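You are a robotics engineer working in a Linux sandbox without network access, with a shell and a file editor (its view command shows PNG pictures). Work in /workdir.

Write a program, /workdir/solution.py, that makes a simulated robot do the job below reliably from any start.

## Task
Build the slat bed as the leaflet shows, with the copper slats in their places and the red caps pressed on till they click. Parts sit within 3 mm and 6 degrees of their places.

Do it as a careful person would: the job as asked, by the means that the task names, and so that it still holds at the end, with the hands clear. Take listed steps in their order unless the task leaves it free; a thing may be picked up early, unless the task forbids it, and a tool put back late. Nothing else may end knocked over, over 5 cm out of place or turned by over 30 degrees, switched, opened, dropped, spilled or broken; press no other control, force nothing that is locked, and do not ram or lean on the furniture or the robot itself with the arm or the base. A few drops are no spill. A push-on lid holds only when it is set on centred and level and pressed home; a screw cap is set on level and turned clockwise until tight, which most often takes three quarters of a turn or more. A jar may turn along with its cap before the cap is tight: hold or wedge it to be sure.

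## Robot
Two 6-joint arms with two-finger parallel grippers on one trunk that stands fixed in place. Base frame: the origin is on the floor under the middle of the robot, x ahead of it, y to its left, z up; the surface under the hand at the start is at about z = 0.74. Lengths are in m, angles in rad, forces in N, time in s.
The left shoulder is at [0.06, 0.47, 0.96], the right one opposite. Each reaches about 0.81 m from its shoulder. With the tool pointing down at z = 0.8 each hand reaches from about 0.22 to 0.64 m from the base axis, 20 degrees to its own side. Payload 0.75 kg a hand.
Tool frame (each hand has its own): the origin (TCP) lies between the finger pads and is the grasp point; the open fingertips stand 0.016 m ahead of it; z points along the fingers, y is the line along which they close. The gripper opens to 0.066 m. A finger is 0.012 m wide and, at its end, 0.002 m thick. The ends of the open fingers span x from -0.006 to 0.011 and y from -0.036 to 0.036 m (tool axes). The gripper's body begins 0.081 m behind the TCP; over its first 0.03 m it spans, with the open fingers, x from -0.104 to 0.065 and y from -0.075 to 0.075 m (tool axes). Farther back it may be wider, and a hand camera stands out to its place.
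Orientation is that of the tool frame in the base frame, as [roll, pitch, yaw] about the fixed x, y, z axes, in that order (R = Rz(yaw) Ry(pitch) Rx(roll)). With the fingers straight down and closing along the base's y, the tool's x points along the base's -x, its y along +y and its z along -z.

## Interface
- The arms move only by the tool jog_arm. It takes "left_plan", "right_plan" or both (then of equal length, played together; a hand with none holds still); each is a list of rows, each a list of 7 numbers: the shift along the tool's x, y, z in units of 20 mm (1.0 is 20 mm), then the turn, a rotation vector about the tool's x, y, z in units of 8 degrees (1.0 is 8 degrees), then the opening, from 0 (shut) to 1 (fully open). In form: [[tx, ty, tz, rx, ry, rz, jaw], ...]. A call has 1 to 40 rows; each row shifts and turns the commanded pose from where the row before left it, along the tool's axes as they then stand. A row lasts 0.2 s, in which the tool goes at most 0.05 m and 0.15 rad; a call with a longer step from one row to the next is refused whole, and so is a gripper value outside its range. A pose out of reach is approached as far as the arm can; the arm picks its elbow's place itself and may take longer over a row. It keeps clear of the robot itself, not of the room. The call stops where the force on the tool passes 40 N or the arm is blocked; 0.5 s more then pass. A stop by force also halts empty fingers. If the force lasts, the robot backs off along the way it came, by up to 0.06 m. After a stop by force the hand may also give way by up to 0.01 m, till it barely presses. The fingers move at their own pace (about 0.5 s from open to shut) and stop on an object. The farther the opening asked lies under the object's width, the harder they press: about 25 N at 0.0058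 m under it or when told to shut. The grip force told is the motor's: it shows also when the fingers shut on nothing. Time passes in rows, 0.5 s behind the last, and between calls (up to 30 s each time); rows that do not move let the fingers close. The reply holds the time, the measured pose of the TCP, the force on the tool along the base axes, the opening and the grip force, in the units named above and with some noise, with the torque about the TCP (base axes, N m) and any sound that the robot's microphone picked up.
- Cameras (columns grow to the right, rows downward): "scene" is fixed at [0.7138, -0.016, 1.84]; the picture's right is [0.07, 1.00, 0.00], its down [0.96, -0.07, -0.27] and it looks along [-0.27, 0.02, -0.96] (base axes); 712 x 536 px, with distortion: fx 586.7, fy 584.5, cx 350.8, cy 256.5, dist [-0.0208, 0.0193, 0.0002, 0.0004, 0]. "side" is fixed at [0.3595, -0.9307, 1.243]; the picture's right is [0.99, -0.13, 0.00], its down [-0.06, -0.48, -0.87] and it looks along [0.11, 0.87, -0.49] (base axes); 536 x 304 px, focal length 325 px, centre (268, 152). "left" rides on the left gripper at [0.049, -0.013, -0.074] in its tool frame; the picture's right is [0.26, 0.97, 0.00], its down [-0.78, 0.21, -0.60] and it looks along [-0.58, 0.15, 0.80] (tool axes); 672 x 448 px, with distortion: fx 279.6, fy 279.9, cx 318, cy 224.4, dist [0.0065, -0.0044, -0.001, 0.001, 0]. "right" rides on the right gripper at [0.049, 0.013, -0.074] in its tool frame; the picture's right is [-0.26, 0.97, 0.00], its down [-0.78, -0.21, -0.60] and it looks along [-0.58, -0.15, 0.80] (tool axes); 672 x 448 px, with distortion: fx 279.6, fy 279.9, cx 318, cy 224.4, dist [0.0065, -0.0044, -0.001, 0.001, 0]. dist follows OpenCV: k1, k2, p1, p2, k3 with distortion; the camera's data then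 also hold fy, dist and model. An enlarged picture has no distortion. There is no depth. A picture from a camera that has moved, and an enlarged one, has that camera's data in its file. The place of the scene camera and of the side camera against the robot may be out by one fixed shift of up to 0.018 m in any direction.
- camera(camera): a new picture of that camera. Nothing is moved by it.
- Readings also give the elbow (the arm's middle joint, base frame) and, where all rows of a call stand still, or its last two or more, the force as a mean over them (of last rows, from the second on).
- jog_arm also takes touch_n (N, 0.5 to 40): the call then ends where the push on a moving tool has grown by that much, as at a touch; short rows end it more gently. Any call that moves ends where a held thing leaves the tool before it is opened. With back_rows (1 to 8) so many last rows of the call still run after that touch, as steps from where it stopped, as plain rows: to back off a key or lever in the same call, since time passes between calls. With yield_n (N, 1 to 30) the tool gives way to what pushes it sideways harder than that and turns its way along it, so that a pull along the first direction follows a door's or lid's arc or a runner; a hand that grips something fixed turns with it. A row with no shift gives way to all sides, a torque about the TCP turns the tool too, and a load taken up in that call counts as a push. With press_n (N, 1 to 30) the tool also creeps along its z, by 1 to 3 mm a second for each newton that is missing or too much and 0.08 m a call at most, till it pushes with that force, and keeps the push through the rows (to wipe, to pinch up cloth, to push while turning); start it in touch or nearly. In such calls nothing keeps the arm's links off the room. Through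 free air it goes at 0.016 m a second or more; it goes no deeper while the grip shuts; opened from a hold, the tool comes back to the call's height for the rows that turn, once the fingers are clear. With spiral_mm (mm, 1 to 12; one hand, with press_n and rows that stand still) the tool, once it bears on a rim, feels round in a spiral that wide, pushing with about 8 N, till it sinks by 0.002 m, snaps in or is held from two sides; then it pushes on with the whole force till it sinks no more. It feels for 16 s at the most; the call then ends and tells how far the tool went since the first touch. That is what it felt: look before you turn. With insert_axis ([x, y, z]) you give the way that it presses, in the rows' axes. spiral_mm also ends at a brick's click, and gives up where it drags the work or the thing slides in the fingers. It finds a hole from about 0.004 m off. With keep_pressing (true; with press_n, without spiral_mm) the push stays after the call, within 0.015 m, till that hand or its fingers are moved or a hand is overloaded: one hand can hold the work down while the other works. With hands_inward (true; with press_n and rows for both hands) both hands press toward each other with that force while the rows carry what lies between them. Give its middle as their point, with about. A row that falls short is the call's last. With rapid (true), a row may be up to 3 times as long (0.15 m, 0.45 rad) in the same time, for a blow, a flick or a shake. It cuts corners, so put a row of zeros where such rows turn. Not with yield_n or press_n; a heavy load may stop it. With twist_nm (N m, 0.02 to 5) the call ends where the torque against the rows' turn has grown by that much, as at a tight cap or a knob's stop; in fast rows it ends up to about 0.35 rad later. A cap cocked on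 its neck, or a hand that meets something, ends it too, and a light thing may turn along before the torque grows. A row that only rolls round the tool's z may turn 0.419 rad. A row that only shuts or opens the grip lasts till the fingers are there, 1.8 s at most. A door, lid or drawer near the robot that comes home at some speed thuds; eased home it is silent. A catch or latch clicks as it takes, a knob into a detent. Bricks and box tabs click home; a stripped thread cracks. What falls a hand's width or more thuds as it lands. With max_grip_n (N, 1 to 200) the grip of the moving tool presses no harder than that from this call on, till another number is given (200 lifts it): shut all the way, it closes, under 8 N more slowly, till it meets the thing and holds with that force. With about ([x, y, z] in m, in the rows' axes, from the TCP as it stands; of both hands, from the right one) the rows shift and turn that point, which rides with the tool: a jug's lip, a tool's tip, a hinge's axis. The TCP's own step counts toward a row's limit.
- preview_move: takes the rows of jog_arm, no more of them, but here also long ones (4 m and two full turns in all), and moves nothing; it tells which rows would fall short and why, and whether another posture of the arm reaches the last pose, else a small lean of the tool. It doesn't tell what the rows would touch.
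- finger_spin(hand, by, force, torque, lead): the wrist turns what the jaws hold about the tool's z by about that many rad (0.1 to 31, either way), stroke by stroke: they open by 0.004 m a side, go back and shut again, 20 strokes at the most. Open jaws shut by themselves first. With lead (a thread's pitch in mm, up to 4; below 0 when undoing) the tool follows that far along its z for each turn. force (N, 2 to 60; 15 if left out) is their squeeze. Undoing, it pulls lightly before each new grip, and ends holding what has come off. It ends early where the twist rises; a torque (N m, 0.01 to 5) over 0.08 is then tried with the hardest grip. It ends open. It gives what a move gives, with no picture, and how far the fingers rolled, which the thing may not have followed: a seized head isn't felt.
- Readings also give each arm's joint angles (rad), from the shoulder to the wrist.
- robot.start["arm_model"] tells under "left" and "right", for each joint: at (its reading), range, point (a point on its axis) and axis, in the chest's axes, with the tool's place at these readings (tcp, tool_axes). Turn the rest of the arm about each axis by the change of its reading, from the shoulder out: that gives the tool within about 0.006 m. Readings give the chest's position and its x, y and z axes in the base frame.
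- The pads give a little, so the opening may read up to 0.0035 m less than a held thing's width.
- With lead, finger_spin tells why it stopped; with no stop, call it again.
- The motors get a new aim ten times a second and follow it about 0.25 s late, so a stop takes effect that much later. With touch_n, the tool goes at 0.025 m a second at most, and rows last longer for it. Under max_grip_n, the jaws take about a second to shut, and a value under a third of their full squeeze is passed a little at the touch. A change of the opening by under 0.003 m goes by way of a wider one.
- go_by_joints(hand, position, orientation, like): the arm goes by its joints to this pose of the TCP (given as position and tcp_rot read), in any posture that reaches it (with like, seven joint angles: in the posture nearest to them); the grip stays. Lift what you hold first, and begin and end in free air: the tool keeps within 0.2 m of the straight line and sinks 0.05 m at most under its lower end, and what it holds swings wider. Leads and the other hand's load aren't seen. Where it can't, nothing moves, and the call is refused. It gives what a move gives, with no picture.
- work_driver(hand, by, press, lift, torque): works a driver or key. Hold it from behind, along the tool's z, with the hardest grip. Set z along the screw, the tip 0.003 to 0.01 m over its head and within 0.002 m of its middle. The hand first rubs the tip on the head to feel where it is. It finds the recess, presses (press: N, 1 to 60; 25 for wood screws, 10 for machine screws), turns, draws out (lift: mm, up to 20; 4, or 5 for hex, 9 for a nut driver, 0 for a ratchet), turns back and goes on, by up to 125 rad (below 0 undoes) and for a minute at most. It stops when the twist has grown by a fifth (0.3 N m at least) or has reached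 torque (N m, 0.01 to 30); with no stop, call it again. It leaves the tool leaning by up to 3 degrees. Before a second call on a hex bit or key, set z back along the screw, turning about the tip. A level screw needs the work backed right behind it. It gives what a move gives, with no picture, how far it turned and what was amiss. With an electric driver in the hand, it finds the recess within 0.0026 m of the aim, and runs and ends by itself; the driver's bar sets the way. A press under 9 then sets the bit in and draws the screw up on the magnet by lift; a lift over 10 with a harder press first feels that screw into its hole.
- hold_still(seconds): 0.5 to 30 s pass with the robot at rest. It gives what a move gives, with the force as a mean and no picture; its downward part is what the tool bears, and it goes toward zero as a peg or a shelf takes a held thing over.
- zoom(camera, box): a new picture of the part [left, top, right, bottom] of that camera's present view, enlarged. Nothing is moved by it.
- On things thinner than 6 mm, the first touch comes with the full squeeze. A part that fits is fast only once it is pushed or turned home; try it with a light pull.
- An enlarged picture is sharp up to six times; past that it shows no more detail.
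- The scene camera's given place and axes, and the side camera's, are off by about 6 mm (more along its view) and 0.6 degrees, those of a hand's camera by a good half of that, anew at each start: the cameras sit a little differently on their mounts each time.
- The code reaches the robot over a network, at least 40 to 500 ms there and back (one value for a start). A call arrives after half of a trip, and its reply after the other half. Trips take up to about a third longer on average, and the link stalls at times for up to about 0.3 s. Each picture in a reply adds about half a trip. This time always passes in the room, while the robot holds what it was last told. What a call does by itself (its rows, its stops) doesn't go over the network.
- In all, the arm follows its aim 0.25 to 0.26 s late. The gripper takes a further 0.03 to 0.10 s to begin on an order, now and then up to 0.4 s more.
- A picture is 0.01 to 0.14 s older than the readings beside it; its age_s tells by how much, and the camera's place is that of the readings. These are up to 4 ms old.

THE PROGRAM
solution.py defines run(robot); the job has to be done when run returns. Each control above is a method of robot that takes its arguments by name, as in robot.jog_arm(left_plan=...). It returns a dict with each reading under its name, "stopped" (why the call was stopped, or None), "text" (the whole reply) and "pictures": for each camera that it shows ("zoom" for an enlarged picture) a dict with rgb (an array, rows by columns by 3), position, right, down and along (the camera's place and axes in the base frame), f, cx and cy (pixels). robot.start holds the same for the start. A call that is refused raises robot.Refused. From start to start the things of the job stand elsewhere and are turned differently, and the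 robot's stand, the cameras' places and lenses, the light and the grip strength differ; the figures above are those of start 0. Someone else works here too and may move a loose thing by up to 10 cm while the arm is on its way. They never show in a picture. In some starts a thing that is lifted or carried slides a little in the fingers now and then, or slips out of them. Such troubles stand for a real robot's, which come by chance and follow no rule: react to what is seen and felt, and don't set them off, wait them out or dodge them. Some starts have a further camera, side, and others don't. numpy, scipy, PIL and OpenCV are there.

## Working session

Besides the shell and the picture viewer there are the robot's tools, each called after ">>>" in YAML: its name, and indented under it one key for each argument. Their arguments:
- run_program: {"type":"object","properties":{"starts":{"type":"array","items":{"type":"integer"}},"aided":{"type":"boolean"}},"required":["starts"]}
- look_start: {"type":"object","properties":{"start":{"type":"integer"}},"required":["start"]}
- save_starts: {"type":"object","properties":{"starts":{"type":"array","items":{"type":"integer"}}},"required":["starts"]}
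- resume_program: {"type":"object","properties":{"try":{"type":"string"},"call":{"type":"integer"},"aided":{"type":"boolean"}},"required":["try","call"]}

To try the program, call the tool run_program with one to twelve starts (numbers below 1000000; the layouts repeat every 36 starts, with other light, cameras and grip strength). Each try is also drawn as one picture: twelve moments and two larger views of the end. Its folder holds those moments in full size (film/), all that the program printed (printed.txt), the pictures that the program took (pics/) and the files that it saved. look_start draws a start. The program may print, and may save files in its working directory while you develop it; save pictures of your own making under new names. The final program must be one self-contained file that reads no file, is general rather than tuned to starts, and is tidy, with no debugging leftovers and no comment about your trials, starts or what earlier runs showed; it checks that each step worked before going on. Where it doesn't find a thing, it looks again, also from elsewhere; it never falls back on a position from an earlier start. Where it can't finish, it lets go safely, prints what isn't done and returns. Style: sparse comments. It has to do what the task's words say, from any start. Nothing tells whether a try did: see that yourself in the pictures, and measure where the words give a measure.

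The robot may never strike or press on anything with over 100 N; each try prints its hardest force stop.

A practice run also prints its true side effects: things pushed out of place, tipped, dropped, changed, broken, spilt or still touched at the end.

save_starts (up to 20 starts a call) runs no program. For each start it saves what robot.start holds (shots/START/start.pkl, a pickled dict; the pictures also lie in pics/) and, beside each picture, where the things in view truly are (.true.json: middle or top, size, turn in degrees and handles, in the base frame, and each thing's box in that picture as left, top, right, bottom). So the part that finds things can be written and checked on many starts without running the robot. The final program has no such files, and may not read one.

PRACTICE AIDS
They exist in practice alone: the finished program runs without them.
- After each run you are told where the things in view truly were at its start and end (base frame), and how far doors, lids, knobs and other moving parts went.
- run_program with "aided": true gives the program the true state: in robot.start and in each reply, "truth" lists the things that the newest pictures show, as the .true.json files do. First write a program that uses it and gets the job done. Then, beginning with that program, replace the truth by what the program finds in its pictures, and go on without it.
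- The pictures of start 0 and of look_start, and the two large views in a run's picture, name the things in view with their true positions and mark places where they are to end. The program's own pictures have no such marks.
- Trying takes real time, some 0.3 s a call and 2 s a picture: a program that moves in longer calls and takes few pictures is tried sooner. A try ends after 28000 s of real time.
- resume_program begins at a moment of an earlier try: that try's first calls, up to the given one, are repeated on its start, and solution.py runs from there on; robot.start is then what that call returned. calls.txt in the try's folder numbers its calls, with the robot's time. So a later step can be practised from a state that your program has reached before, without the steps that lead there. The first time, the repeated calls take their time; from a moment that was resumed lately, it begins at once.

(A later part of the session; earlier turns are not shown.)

View /workdir/v/all0.png

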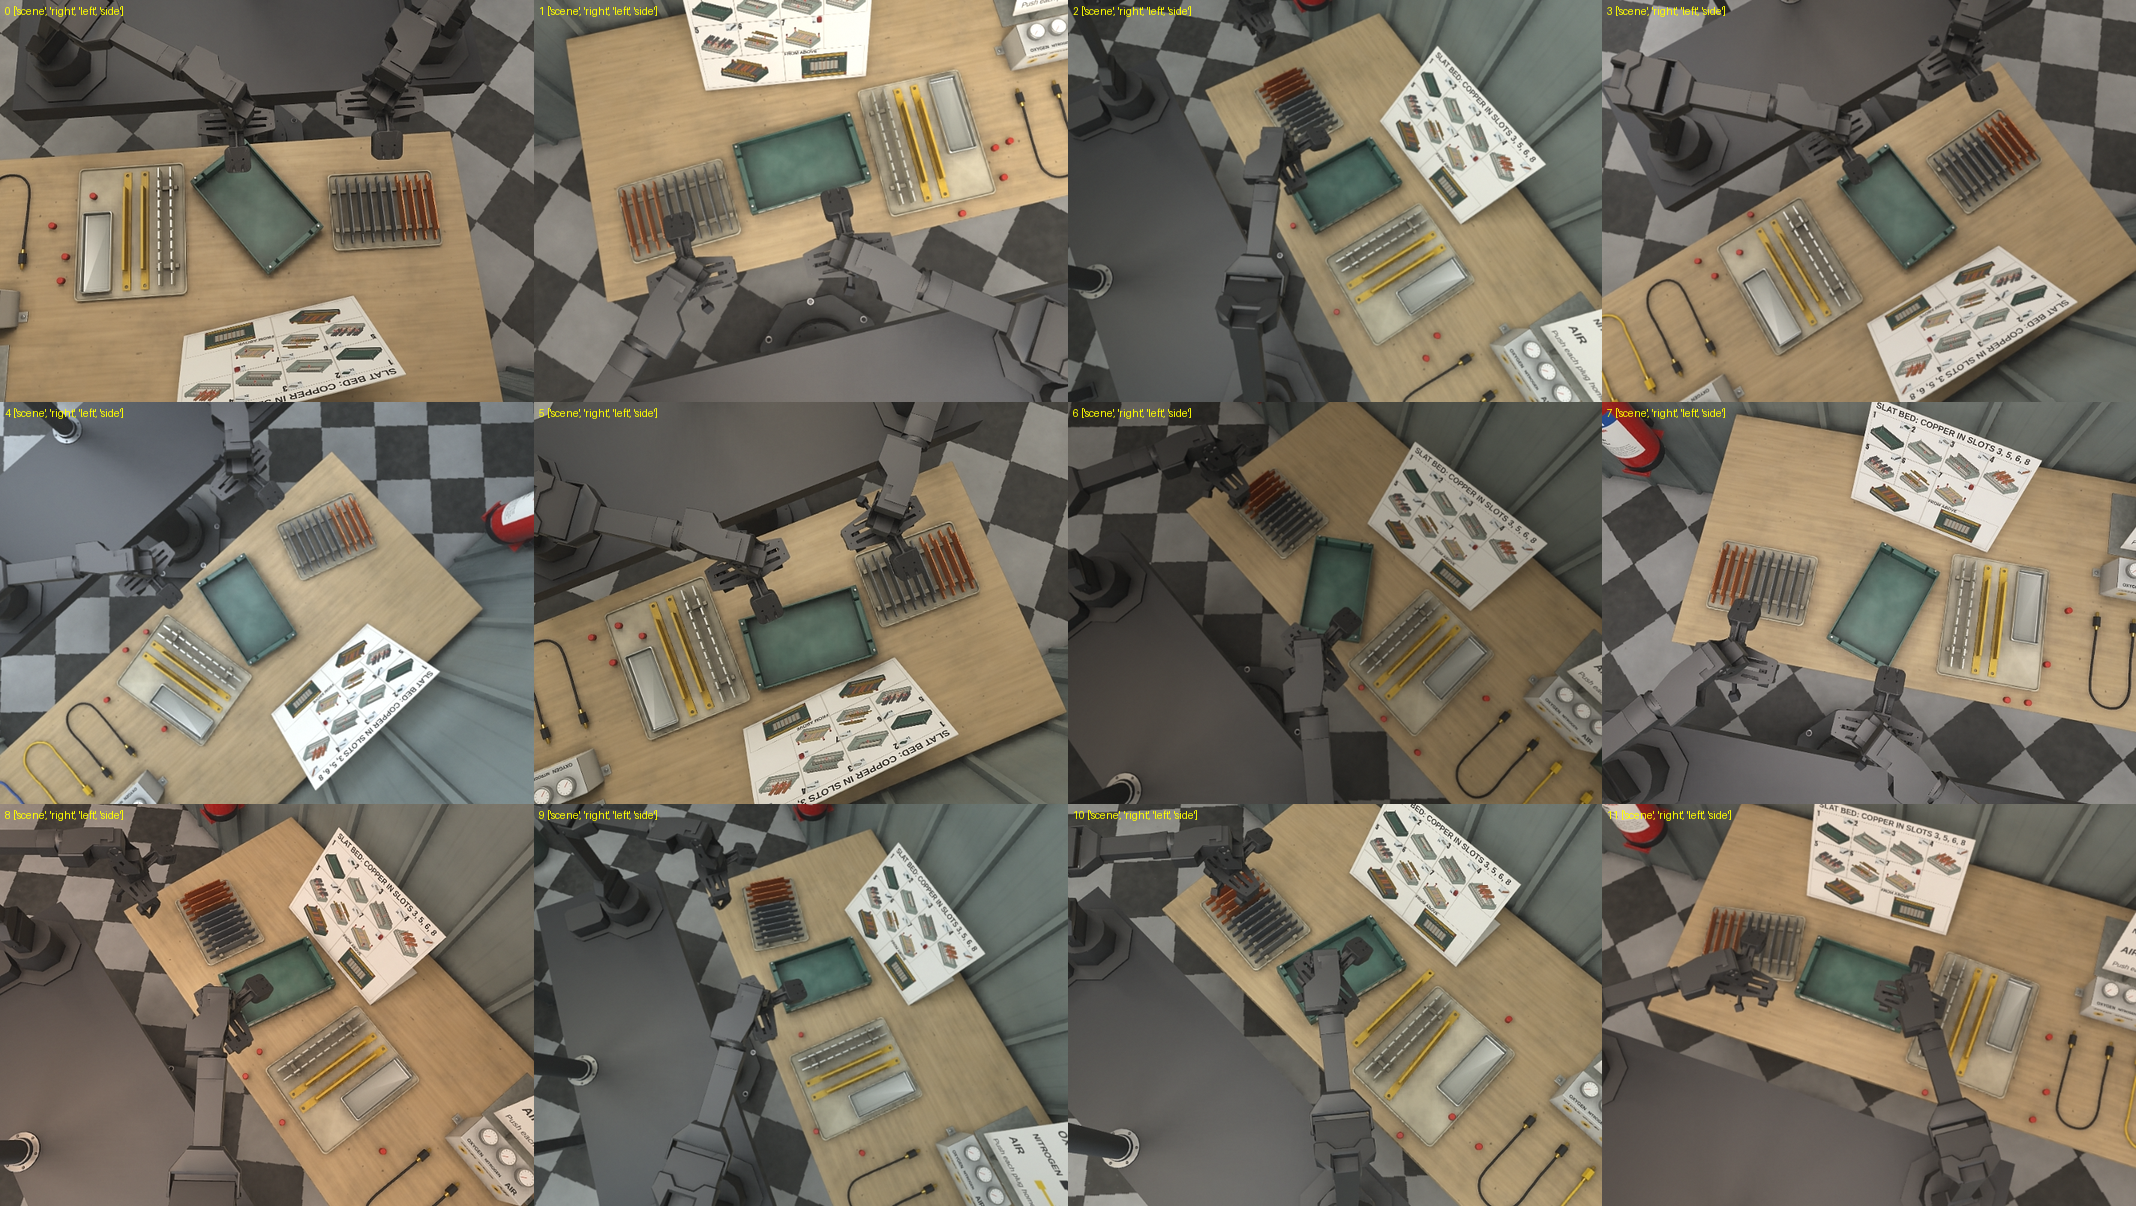

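View /workdir/v/all1.png

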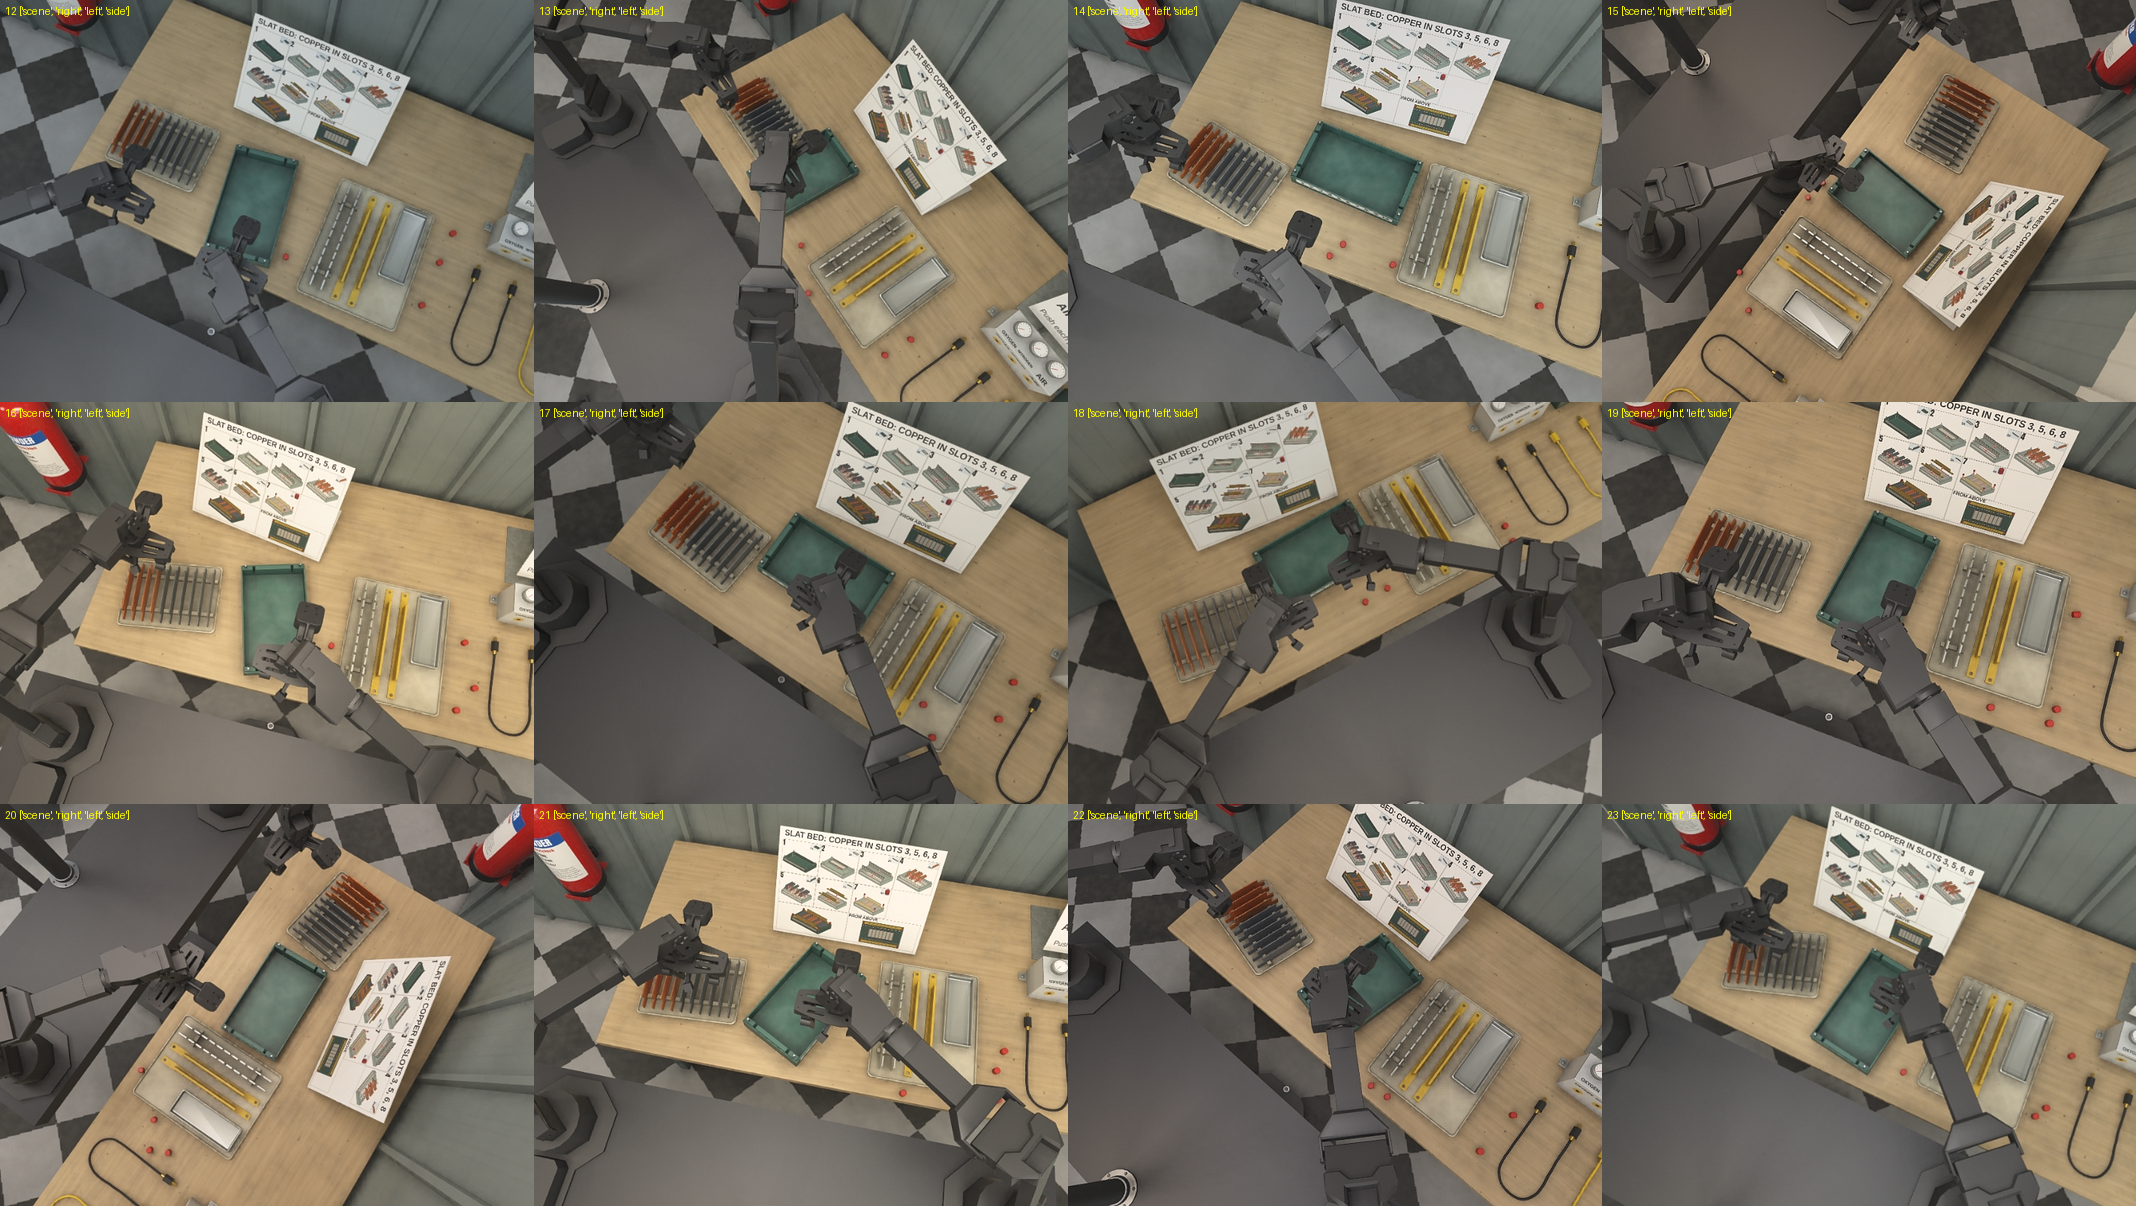

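View /workdir/v/all2.png

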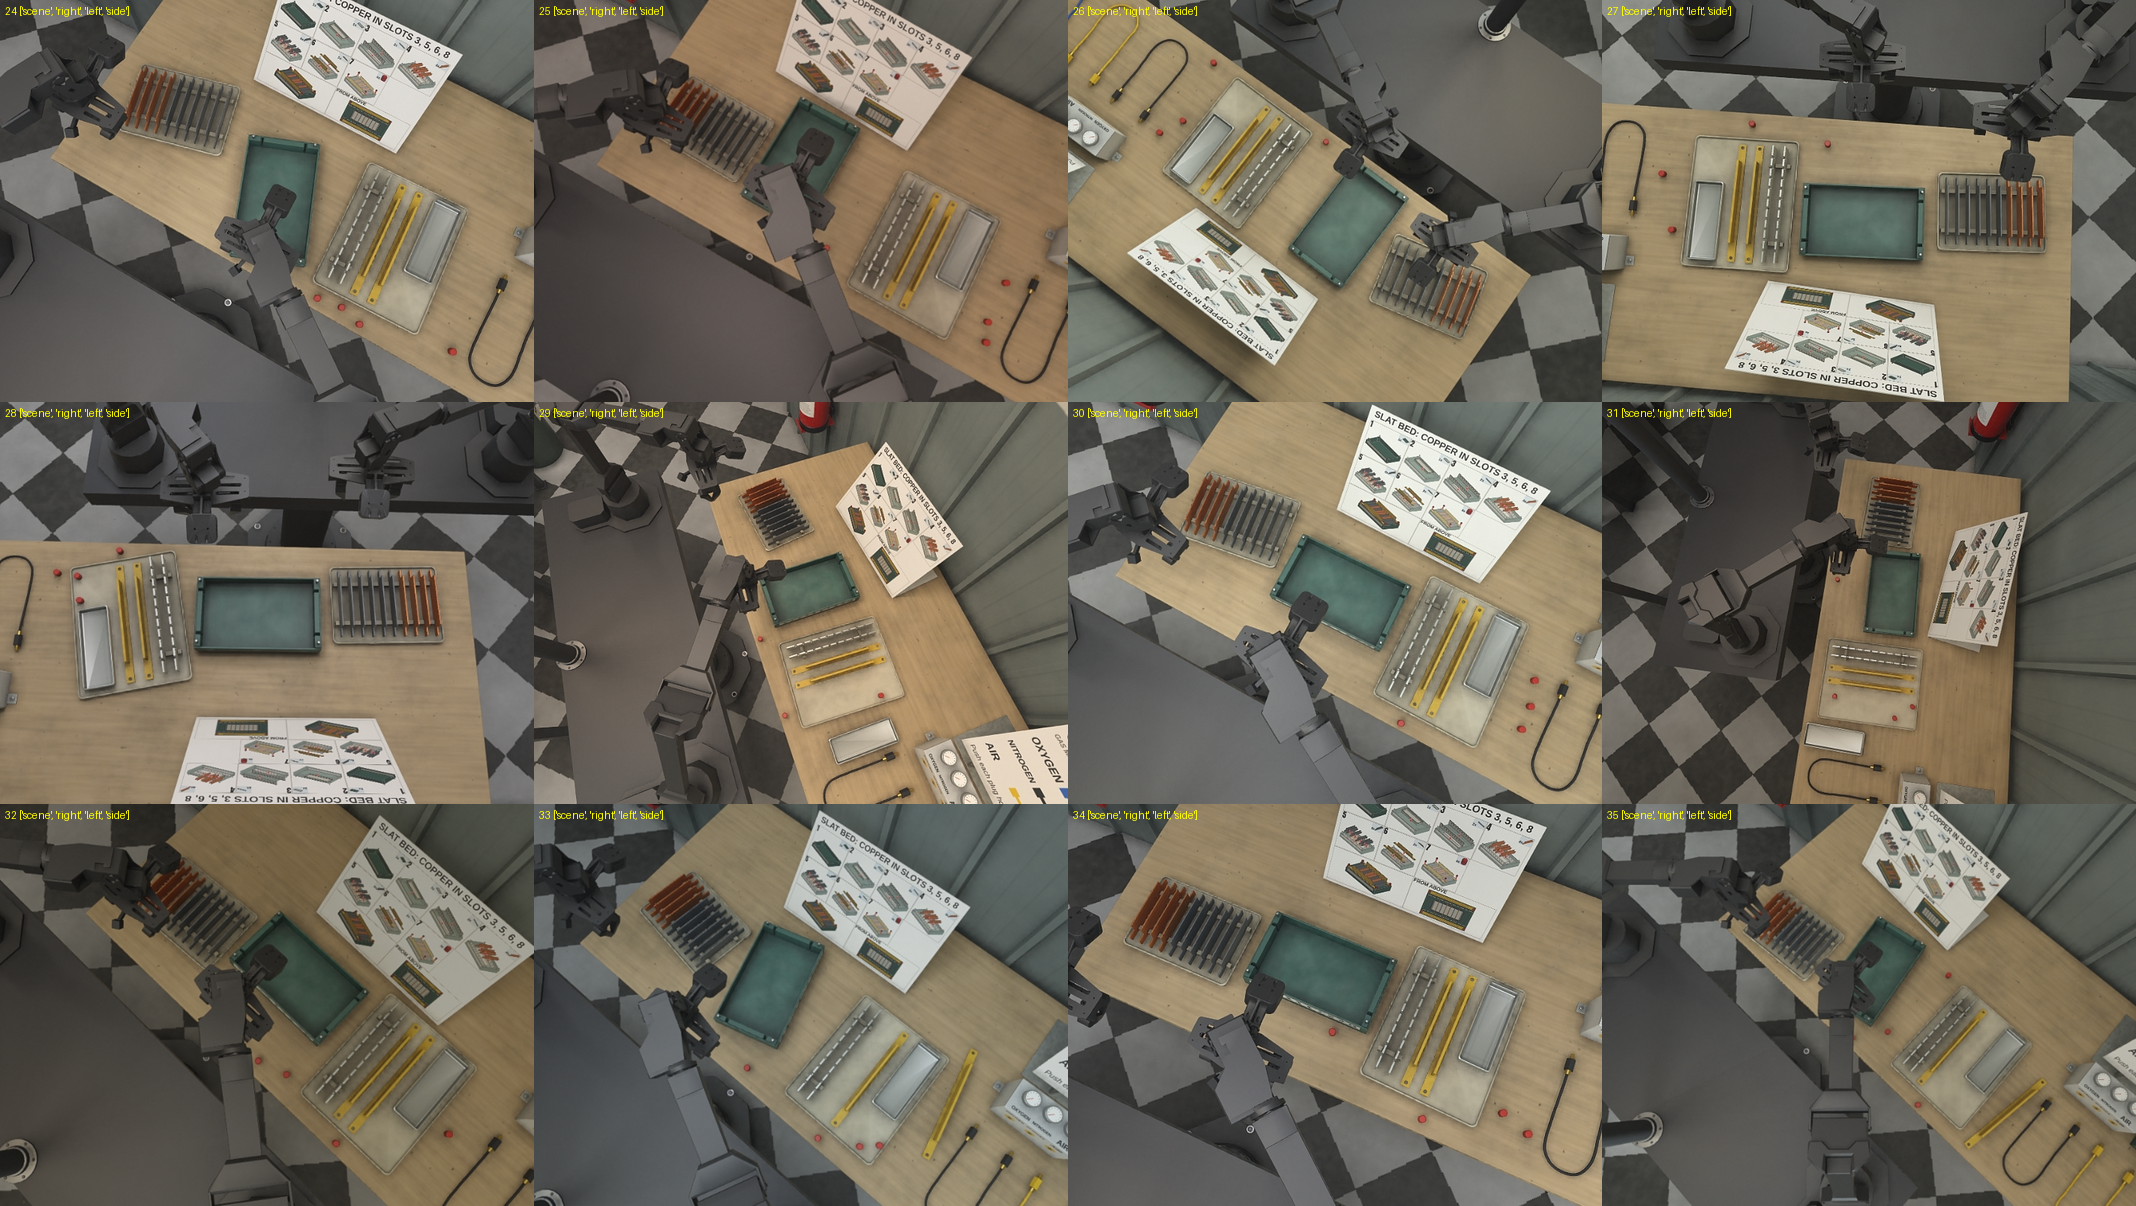

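```bash
cd /workdir; python3 -c "
import json,glob,pickle,numpy as np
for s in range(36):
    T={}
    for f in glob.glob(f'shots/{s}/pics/*.true.json'):
        for t in json.load(open(f))['things']:
            T[(t['name'],tuple(t['centre']))]=t
    d=pickle.load(open(f'shots/{s}/start.pkl','rb'))
    print(s,'cam',d['pictures']['scene']['position'].round(2),d['pictures']['scene']['f'],d['pictures']['scene']['rgb'].shape[:2],end=' | ')
    sl=sorted([t for t in T.values() if t['name'].endswith(' slat')],key=lambda t:t['centre'][1])
    for t in T.values():
        if t['name'].endswith(' slat'): continue
        print(t['name'][-5:],t['centre'],int(t['yaw']),end='; ')
    print(len(sl),sl[0]['centre'],sl[-1]['centre'],sl[0]['yaw'])
"
cat > solution.py <<'E'
import numpy as np, pickle
def run(robot):
    print(dir(robot))
    def proj(c,p):
        d=np.array(p)-c['position']
        return c['cx']+c['f']*d@c['right']/(d@c['along']), c['cy']+c['f']*d@c['down']/(d@c['along'])
    print([ (t['name']) for t in robot.start.get('truth',[])] if isinstance(robot.start.get('truth'),list) else robot.start.get('truth'))
    r=robot.zoom(camera='scene',box=[320,20,540,200])
    print({k:v for k,v in r.items() if k not in('pictures','truth')})
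    print({k:(v.shape if k=='rgb' else v) for k,v in r['pictures']['zoom'].items()})
    for b in ([320,40,440,130],[420,50,540,140],[320,110,440,200],[400,110,520,200]):
        robot.zoom(camera='scene',box=b)
    for b in ([290,180,410,270],[380,210,500,300],[40,140,200,260],[450,200,610,320],[430,280,590,400],[540,200,700,320]):
        robot.zoom(camera='scene',box=b)
    robot.zoom(camera='scene',box=[320,100,380,130])
E
```

```text
0 cam [ 0.71 -0.02  1.84] 586.7 (536, 712) | frame [0.448, -0.006, 0.773] -144; g pan [0.537, -0.407, 0.755] 0;  comb [0.485, -0.217, 0.768] 0;  comb [0.485, -0.247, 0.768] 0; fence [0.485, -0.29, 0.763] 0; fence [0.485, -0.335, 0.763] 0; 10 [0.475, 0.203, 0.769] [0.479, 0.437, 0.769] -1.0
1 cam [0.33 0.02 1.89] 618.5 (536, 712) | frame [0.596, -0.053, 0.773] -87; g pan [0.637, -0.457, 0.755] 0;  comb [0.585, -0.267, 0.768] 0;  comb [0.585, -0.297, 0.768] 0; fence [0.585, -0.34, 0.763] 0; fence [0.585, -0.385, 0.763] 0; 10 [0.558, 0.155, 0.769] [0.545, 0.388, 0.769] 3.0
2 cam [ 0.27 -0.39  1.8 ] 484.8 (536, 712) | frame [0.506, -0.059, 0.773] 1; g pan [0.57, -0.441, 0.755] 1;  comb [0.514, -0.253, 0.768] 1;  comb [0.514, -0.283, 0.768] 1; fence [0.515, -0.326, 0.763] 1; fence [0.516, -0.371, 0.763] 1; 10 [0.519, 0.143, 0.769] [0.511, 0.377, 0.769] 2.0
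3 cam [ 0.59 -0.21  1.88] 540.5 (536, 712) | frame [0.482, -0.073, 0.773] -174; g pan [0.538, -0.503, 0.755] 1;  comb [0.484, -0.313, 0.768] 1;  comb [0.485, -0.343, 0.768] 1; fence [0.485, -0.386, 0.763] 1; fence [0.486, -0.431, 0.763] 1; 10 [0.508, 0.097, 0.769] [0.495, 0.331, 0.769] 3.0
4 cam [0.62 0.06 1.9 ] 480.1 (536, 712) | frame [0.563, 0.027, 0.773] 170; g pan [0.66, -0.342, 0.755] 12;  comb [0.571, -0.166, 0.768] 12;  comb [0.577, -0.195, 0.768] 12; fence [0.585, -0.237, 0.763] 12; fence [0.594, -0.281, 0.763] 12; 10 [0.527, 0.265, 0.769] [0.602, 0.487, 0.769] -19.0
5 cam [ 0.52 -0.03  1.88] 588.5 (536, 712) | frame [0.512, 0.001, 0.773] 85; g pan [0.487, -0.407, 0.755] 0;  comb [0.435, -0.217, 0.768] 0;  comb [0.435, -0.247, 0.768] 0; fence [0.435, -0.29, 0.763] 0; fence [0.435, -0.335, 0.763] 0; 10 [0.463, 0.206, 0.769] [0.469, 0.44, 0.769] -2.0
6 cam [ 0.33 -0.17  1.84] 493.8 (536, 712) | frame [0.547, 0.045, 0.773] -142; g pan [0.637, -0.357, 0.755] 0;  comb [0.585, -0.167, 0.768] 0;  comb [0.585, -0.197, 0.768] 0; fence [0.585, -0.24, 0.763] 0; fence [0.585, -0.285, 0.763] 0; 10 [0.589, 0.249, 0.769] [0.587, 0.483, 0.769] 0.0
7 cam [0.37 0.01 1.89] 558.1 (536, 712) | frame [0.571, -0.015, 0.773] 162; g pan [0.645, -0.4, 0.755] 1;  comb [0.59, -0.211, 0.768] 1;  comb [0.591, -0.241, 0.768] 1; fence [0.591, -0.284, 0.763] 1; fence [0.592, -0.329, 0.763] 1; 10 [0.577, 0.209, 0.769] [0.578, 0.443, 0.769] 0.0
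8 cam [ 0.28 -0.3   1.8 ] 497.4 (536, 712) | frame [0.573, 0.019, 0.773] -10; g pan [0.606, -0.394, 0.755] -1;  comb [0.558, -0.203, 0.768] -1;  comb [0.557, -0.233, 0.768] -1; fence [0.556, -0.276, 0.763] -1; fence [0.556, -0.321, 0.763] -1; 10 [0.539, 0.195, 0.769] [0.571, 0.426, 0.769] -8.0
9 cam [ 0.35 -0.31  1.83] 443.6 (536, 712) | frame [0.571, 0.027, 0.773] -3; g pan [0.587, -0.407, 0.755] 0;  comb [0.535, -0.217, 0.768] 0;  comb [0.535, -0.247, 0.768] 0; fence [0.535, -0.29, 0.763] 0; fence [0.535, -0.335, 0.763] 0; 10 [0.499, 0.204, 0.769] [0.539, 0.434, 0.769] -10.0
10 cam [ 0.07 -0.4   2.15] 728.2 (536, 712) | frame [0.498, -0.024, 0.773] -13; g pan [0.537, -0.457, 0.755] 0;  comb [0.485, -0.267, 0.768] 0;  comb [0.485, -0.297, 0.768] 0; fence [0.524, -0.198, 0.758] -1; fence [0.481, -0.34, 0.763] -175; 10 [0.429, 0.152, 0.769] [0.452, 0.385, 0.769] -6.0
11 cam [ 0.07 -0.27  2.19] 728.2 (536, 712) | frame [0.512, -0.102, 0.773] -92; g pan [0.554, -0.517, 0.755] -4;  comb [0.515, -0.324, 0.768] -4;  comb [0.513, -0.354, 0.768] -4; fence [0.51, -0.397, 0.763] -4; fence [0.507, -0.441, 0.763] -4; 10 [0.561, 0.11, 0.769] [0.52, 0.34, 0.769] 10.0
12 cam [ 0.2  -0.22  2.19] 728.2 (536, 712) | frame [0.558, -0.03, 0.773] -171; g pan [0.628, -0.441, 0.755] 2;  comb [0.571, -0.253, 0.768] 2;  comb [0.572, -0.283, 0.768] 2; fence [0.573, -0.326, 0.763] 2; fence [0.574, -0.371, 0.763] 2; 10 [0.62, 0.163, 0.769] [0.613, 0.397, 0.769] 2.0
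13 cam [ 0.22 -0.36  1.82] 480.6 (536, 712) | frame [0.466, 0.006, 0.773] 177; g pan [0.537, -0.457, 0.755] 0;  comb [0.485, -0.267, 0.768] 0;  comb [0.485, -0.297, 0.768] 0; fence [0.485, -0.34, 0.763] 0; fence [0.485, -0.385, 0.763] 0; 10 [0.471, 0.144, 0.769] [0.473, 0.377, 0.769] -1.0
14 cam [ 0.23 -0.2   1.83] 577.3 (536, 712) | frame [0.645, -0.111, 0.773] -93; g pan [0.637, -0.512, 0.755] 1;  comb [0.581, -0.323, 0.768] 1;  comb [0.582, -0.353, 0.768] 1; fence [0.583, -0.396, 0.763] 1; fence [0.584, -0.441, 0.763] 1; 10 [0.505, 0.102, 0.769] [0.553, 0.331, 0.769] -12.0
15 cam [ 0.61 -0.26  2.2 ] 650.9 (536, 712) | frame [0.504, -0.014, 0.773] 175; g pan [0.537, -0.407, 0.755] 0;  comb [0.485, -0.217, 0.768] 0;  comb [0.485, -0.247, 0.768] 0; fence [0.485, -0.29, 0.763] 0; fence [0.485, -0.335, 0.763] 0; 10 [0.538, 0.203, 0.769] [0.52, 0.436, 0.769] 4.0
16 cam [0.15 0.01 1.88] 552.1 (536, 712) | frame [0.47, 0.06, 0.773] 16; g pan [0.537, -0.357, 0.755] 0;  comb [0.485, -0.167, 0.768] 0;  comb [0.485, -0.197, 0.768] 0; fence [0.485, -0.24, 0.763] 0; fence [0.485, -0.285, 0.763] 0; 10 [0.486, 0.248, 0.769] [0.451, 0.479, 0.769] 9.0
17 cam [ 0.19 -0.13  1.85] 588.9 (536, 712) | frame [0.489, 0.002, 0.773] -90; g pan [0.487, -0.407, 0.755] 0;  comb [0.435, -0.217, 0.768] 0;  comb [0.435, -0.247, 0.768] 0; fence [0.435, -0.29, 0.763] 0; fence [0.435, -0.335, 0.763] 0; 10 [0.399, 0.203, 0.769] [0.42, 0.436, 0.769] -5.0
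18 cam [0.06 0.07 2.16] 728.2 (536, 712) | frame [0.487, -0.104, 0.773] -86; g pan [0.487, -0.507, 0.755] 0;  comb [0.435, -0.317, 0.768] 0;  comb [0.435, -0.347, 0.768] 0; fence [0.435, -0.39, 0.763] 0; fence [0.435, -0.435, 0.763] 0; 10 [0.412, 0.106, 0.769] [0.442, 0.338, 0.769] -7.0
19 cam [ 0.2  -0.17  1.82] 613.8 (536, 712) | frame [0.552, -0.062, 0.773] -7; g pan [0.61, -0.449, 0.755] 1;  comb [0.555, -0.259, 0.768] 1;  comb [0.556, -0.289, 0.768] 1; fence [0.556, -0.332, 0.763] 1; fence [0.557, -0.377, 0.763] 1; 10 [0.494, 0.153, 0.769] [0.497, 0.386, 0.769] -1.0
20 cam [ 0.6  -0.15  1.87] 510.2 (536, 712) | frame [0.514, 0.034, 0.773] -89; g pan [0.537, -0.357, 0.755] 0;  comb [0.485, -0.167, 0.768] 0;  comb [0.485, -0.197, 0.768] 0; fence [0.485, -0.24, 0.763] 0; fence [0.485, -0.285, 0.763] 0; 10 [0.52, 0.245, 0.769] [0.554, 0.476, 0.769] -8.0
21 cam [ 0.07 -0.05  1.8 ] 555.8 (536, 712) | frame [0.481, 0.002, 0.773] -28; g pan [0.537, -0.407, 0.755] 0;  comb [0.485, -0.217, 0.768] 0;  comb [0.485, -0.247, 0.768] 0; fence [0.485, -0.29, 0.763] 0; fence [0.485, -0.335, 0.763] 0; 10 [0.484, 0.203, 0.769] [0.469, 0.437, 0.769] 4.0
22 cam [ 0.19 -0.29  1.82] 538.5 (536, 712) | frame [0.541, -0.09, 0.773] 167; g pan [0.601, -0.461, 0.755] 1;  comb [0.546, -0.272, 0.768] 1;  comb [0.546, -0.302, 0.768] 1; fence [0.547, -0.345, 0.763] 1; fence [0.548, -0.39, 0.763] 1; 10 [0.483, 0.154, 0.769] [0.54, 0.381, 0.769] -14.0
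23 cam [ 0.11 -0.22  1.85] 559.5 (536, 712) | frame [0.421, -0.092, 0.773] 172; g pan [0.514, -0.504, 0.755] 0;  comb [0.463, -0.314, 0.768] 0;  comb [0.463, -0.344, 0.768] 0; fence [0.463, -0.387, 0.763] 0; fence [0.462, -0.432, 0.763] 0; 10 [0.479, 0.108, 0.769] [0.404, 0.33, 0.769] 19.0
24 cam [ 0.25 -0.12  1.86] 615.1 (536, 712) | frame [0.503, -0.023, 0.773] 21; g pan [0.603, -0.403, 0.755] 2;  comb [0.544, -0.215, 0.768] 2;  comb [0.545, -0.245, 0.768] 2; fence [0.547, -0.288, 0.763] 2; fence [0.548, -0.333, 0.763] 2; 10 [0.626, 0.2, 0.769] [0.568, 0.426, 0.769] 14.0
25 cam [ 0.19 -0.24  1.86] 583.8 (536, 712) | frame [0.484, -0.092, 0.773] 179; g pan [0.487, -0.557, 0.755] 0;  comb [0.435, -0.367, 0.768] 0;  comb [0.435, -0.397, 0.768] 0; fence [0.435, -0.44, 0.763] 0; fence [0.435, -0.485, 0.763] 0; 10 [0.455, 0.047, 0.769] [0.463, 0.281, 0.769] -2.0
26 cam [0.53 0.01 2.24] 728.2 (536, 712) | frame [0.451, -0.003, 0.773] 179; g pan [0.521, -0.453, 0.755] -1;  comb [0.473, -0.262, 0.768] -1;  comb [0.472, -0.292, 0.768] -1; fence [0.471, -0.335, 0.763] -1; fence [0.47, -0.38, 0.763] -1; 10 [0.486, 0.159, 0.769] [0.433, 0.387, 0.769] 13.0
27 cam [ 0.61 -0.03  1.88] 597.6 (536, 712) | frame [0.538, -0.05, 0.773] -88; g pan [0.565, -0.448, 0.755] 0;  comb [0.511, -0.259, 0.768] 0;  comb [0.511, -0.289, 0.768] 0; fence [0.512, -0.332, 0.763] 0; fence [0.512, -0.377, 0.763] 0; 10 [0.494, 0.158, 0.769] [0.483, 0.392, 0.769] 3.0
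28 cam [ 0.72 -0.13  1.84] 601.3 (536, 712) | frame [0.462, -0.153, 0.773] -89; g pan [0.554, -0.544, 0.755] 12;  comb [0.463, -0.369, 0.768] 12;  comb [0.47, -0.398, 0.768] 12; fence [0.478, -0.441, 0.763] 12; fence [0.488, -0.485, 0.763] 12; 10 [0.427, 0.05, 0.769] [0.418, 0.284, 0.769] 2.0
29 cam [ 0.37 -0.39  1.82] 438.5 (536, 712) | frame [0.551, -0.018, 0.773] -1; g pan [0.536, -0.527, 0.75] 178;  comb [0.557, -0.2, 0.768] -3;  comb [0.556, -0.23, 0.768] -3; fence [0.553, -0.272, 0.763] -3; fence [0.55, -0.317, 0.763] -3; 10 [0.559, 0.208, 0.769] [0.529, 0.44, 0.769] 7.0
30 cam [ 0.25 -0.2   1.86] 595.6 (536, 712) | frame [0.501, -0.105, 0.773] -89; g pan [0.537, -0.507, 0.755] 0;  comb [0.485, -0.317, 0.768] 0;  comb [0.485, -0.347, 0.768] 0; fence [0.485, -0.39, 0.763] 0; fence [0.485, -0.435, 0.763] 0; 10 [0.574, 0.11, 0.769] [0.541, 0.342, 0.769] 8.0
31 cam [ 0.47 -0.48  1.9 ] 428.8 (536, 712) | frame [0.522, -0.249, 0.773] -89; g pan [0.386, -0.772, 0.75] 178;  comb [0.485, -0.467, 0.768] 0;  comb [0.485, -0.497, 0.768] 0; fence [0.485, -0.54, 0.763] 0; fence [0.485, -0.585, 0.763] 0; 10 [0.475, -0.045, 0.769] [0.485, 0.188, 0.769] -2.0
32 cam [ 0.24 -0.29  1.85] 602.7 (536, 712) | frame [0.52, -0.147, 0.773] -91; g pan [0.537, -0.557, 0.755] 0;  comb [0.485, -0.367, 0.768] 0;  comb [0.485, -0.397, 0.768] 0; fence [0.485, -0.44, 0.763] 0; fence [0.485, -0.485, 0.763] 0; 10 [0.474, 0.056, 0.769] [0.465, 0.29, 0.769] 2.0
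33 cam [ 0.27 -0.31  1.88] 587.9 (536, 712) | frame [0.518, -0.018, 0.773] 15; g pan [0.542, -0.447, 0.755] 0;  comb [0.492, -0.257, 0.768] 0;  comb [0.492, -0.287, 0.768] 0; fence [0.572, -0.565, 0.758] 10; fence [0.491, -0.375, 0.763] 0; 10 [0.509, 0.159, 0.769] [0.544, 0.391, 0.769] -8.0
34 cam [ 0.27 -0.26  1.84] 664.8 (536, 712) | frame [0.613, -0.103, 0.773] -90; g pan [0.649, -0.499, 0.755] -2;  comb [0.604, -0.308, 0.768] -2;  comb [0.603, -0.338, 0.768] -2; fence [0.601, -0.381, 0.763] -2; fence [0.6, -0.426, 0.763] -2; 10 [0.593, 0.106, 0.769] [0.593, 0.34, 0.769] 0.0
35 cam [ 0.24 -0.35  1.89] 513.0 (536, 712) | frame [0.542, -0.11, 0.773] -171; g pan [0.587, -0.557, 0.755] 0;  comb [0.535, -0.367, 0.768] 0;  comb [0.535, -0.397, 0.768] 0; fence [0.535, -0.44, 0.763] 0; fence [0.496, -0.676, 0.758] -10; 10 [0.465, 0.05, 0.769] [0.446, 0.284, 0.769] 5.0
```

>>> run_program:
  starts: [14]
  aided: true

```text
start 14: the program ran to its end; ended at 1 s after 12 calls; force stops 0; side effects: none; picture: runs/003_start14/film.png
truly, at the start (base frame, m): slat frame middle [0.645, -0.111, 0.773], turned -93.0 degrees; slag pan middle [0.637, -0.512, 0.755], turned 1.0 degrees; slat comb middle [0.581, -0.323, 0.768], turned 1.0 degrees; slat comb middle [0.582, -0.353, 0.768], turned 1.0 degrees; steel slat middle [0.532, 0.229, 0.769], turned -12.0 degrees; steel slat middle [0.527, 0.204, 0.769], turned -12.0 degrees; copper slat middle [0.553, 0.331, 0.769], turned -12.0 degrees; steel slat middle [0.521, 0.178, 0.769], turned -12.0 degrees; copper slat middle [0.548, 0.305, 0.769], turned -12.0 degrees; copper slat middle [0.542, 0.28, 0.769], turned -12.0 degrees; steel slat middle [0.516, 0.153, 0.769], turned -12.0 degrees; copper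 slat middle [0.537, 0.254, 0.769], turned -12.0 degrees; steel slat middle [0.511, 0.127, 0.769], turned -12.0 degrees; steel slat middle [0.505, 0.102, 0.769], turned -12.0 degrees; fence middle [0.583, -0.396, 0.763], turned 1.0 degrees; fence middle [0.584, -0.441, 0.763], turned 1.0 degrees
truly, at the end (base frame, m): slat frame middle [0.645, -0.111, 0.773], turned -93.0 degrees; slag pan middle [0.637, -0.512, 0.755], turned 1.0 degrees; slat comb middle [0.581, -0.323, 0.768], turned 1.0 degrees; slat comb middle [0.582, -0.353, 0.768], turned 1.0 degrees; steel slat middle [0.532, 0.229, 0.769], turned -12.0 degrees; steel slat middle [0.527, 0.204, 0.769], turned -12.0 degrees; copper slat middle [0.553, 0.331, 0.769], turned -12.0 degrees; steel slat middle [0.521, 0.178, 0.769], turned -12.0 degrees; copper slat middle [0.548, 0.305, 0.769], turned -12.0 degrees; copper slat middle [0.542, 0.28, 0.769], turned -12.0 degrees; steel slat middle [0.516, 0.153, 0.769], turned -12.0 degrees; copper slat middle [0.537, 0.254, 0.769], turned -12.0 degrees; steel slat middle [0.511, 0.127, 0.769], turned -12.0 degrees; steel slat middle [0.505, 0.102, 0.769], turned -12.0 degrees; fence middle [0.583, -0.396, 0.763], turned 1.0 degrees; fence middle [0.584, -0.441, 0.763], turned 1.0 degrees
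['Refused', '__class__', '__delattr__', '__dict__', '__dir__', '__doc__', '__eq__', '__firstlineno__', '__format__', '__ge__', '__getattr__', '__getattribute__', '__getstate__', '__gt__', '__hash__', '__init__', '__init_subclass__', '__le__', '__lt__', '__module__', '__ne__', '__new__', '__reduce__', '__reduce_ex__', '__repr__', '__setattr__', '__sizeof__', '__static_attributes__', '__str__', '__subclasshook__', '__weakref__', '_answer', '_n', 'start']
['slat frame', 'slag pan', 'slat comb', 'slat comb', 'steel slat', 'steel slat', 'copper slat', 'steel slat', 'copper slat', 'copper slat', 'steel slat', 'copper slat', 'steel slat', 'steel slat', 'fence', 'fence']
{'stopped': None, 'text': '2.97 times; it has an f, cx and cy of its own', '2.97 times; it has an f, cx and cy of its own': ''}
{'position': array([ 0.227 , -0.2037,  1.8334]), 'right': array([ 0.3572, -0.934 ,  0.    ]), 'down': array([-0.8813, -0.3371, -0.3311]), 'along': array([ 0.3092,  0.1183, -0.9436]), 'f': 1711.8, 'cx': 120.3, 'cy': 706.8, 'age_s': 0.134, 'rgb': (539, 712, 3)}
```

```bash
cd /workdir; ls -R runs/003_start14; cat runs/003_start14/calls.txt; python3 -c "
from PIL import Image
import glob
f=sorted(glob.glob('runs/003_start14/pics/*zoom*.png'))
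print(f)
W=Image.new('RGB',(1424,1080))
for i,g in enumerate(f[1:5]): W.paste(Image.open(g),((i%2)*712,(i//2)*540))
W.save('v/a.png')
W=Image.new('RGB',(2136,1080))
for i,g in enumerate(f[5:11]): W.paste(Image.open(g),((i%3)*712,(i//3)*540))
W.save('v/b.png')
"
```

```text
runs/003_start14:
calls.txt
film
film.png
pics
printed.txt
solution.py

runs/003_start14/film:
00_0s.png
01_0s.png
02_0s.png
03_0s.png
04_0s.png
05_0s.png
06_1s.png
07_1s.png
08_1s.png
09_1s.png
10_1s.png
11_1s.png

runs/003_start14/pics:
000_left.json
000_left.png
000_right.json
000_right.png
000_scene.json
000_scene.png
000_side.json
000_side.png
001_zoom.json
001_zoom.png
002_zoom.json
002_zoom.png
003_zoom.json
003_zoom.png
004_zoom.json
004_zoom.png
005_zoom.json
005_zoom.png
006_zoom.json
006_zoom.png
007_zoom.json
007_zoom.png
008_zoom.json
008_zoom.png
009_zoom.json
009_zoom.png
010_zoom.json
010_zoom.png
011_zoom.json
011_zoom.png
012_zoom.json
012_zoom.png
1 0.1 s zoom
2 0.2 s zoom
3 0.3 s zoom
4 0.4 s zoom
5 0.5 s zoom
6 0.6 s zoom
7 0.8 s zoom
8 0.9 s zoom
9 1.0 s zoom
10 1.1 s zoom
11 1.2 s zoom
12 1.3 s zoom
['runs/003_start14/pics/001_zoom.png', 'runs/003_start14/pics/002_zoom.png', 'runs/003_start14/pics/003_zoom.png', 'runs/003_start14/pics/004_zoom.png', 'runs/003_start14/pics/005_zoom.png', 'runs/003_start14/pics/006_zoom.png', 'runs/003_start14/pics/007_zoom.png', 'runs/003_start14/pics/008_zoom.png', 'runs/003_start14/pics/009_zoom.png', 'runs/003_start14/pics/010_zoom.png', 'runs/003_start14/pics/011_zoom.png', 'runs/003_start14/pics/012_zoom.png']
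```

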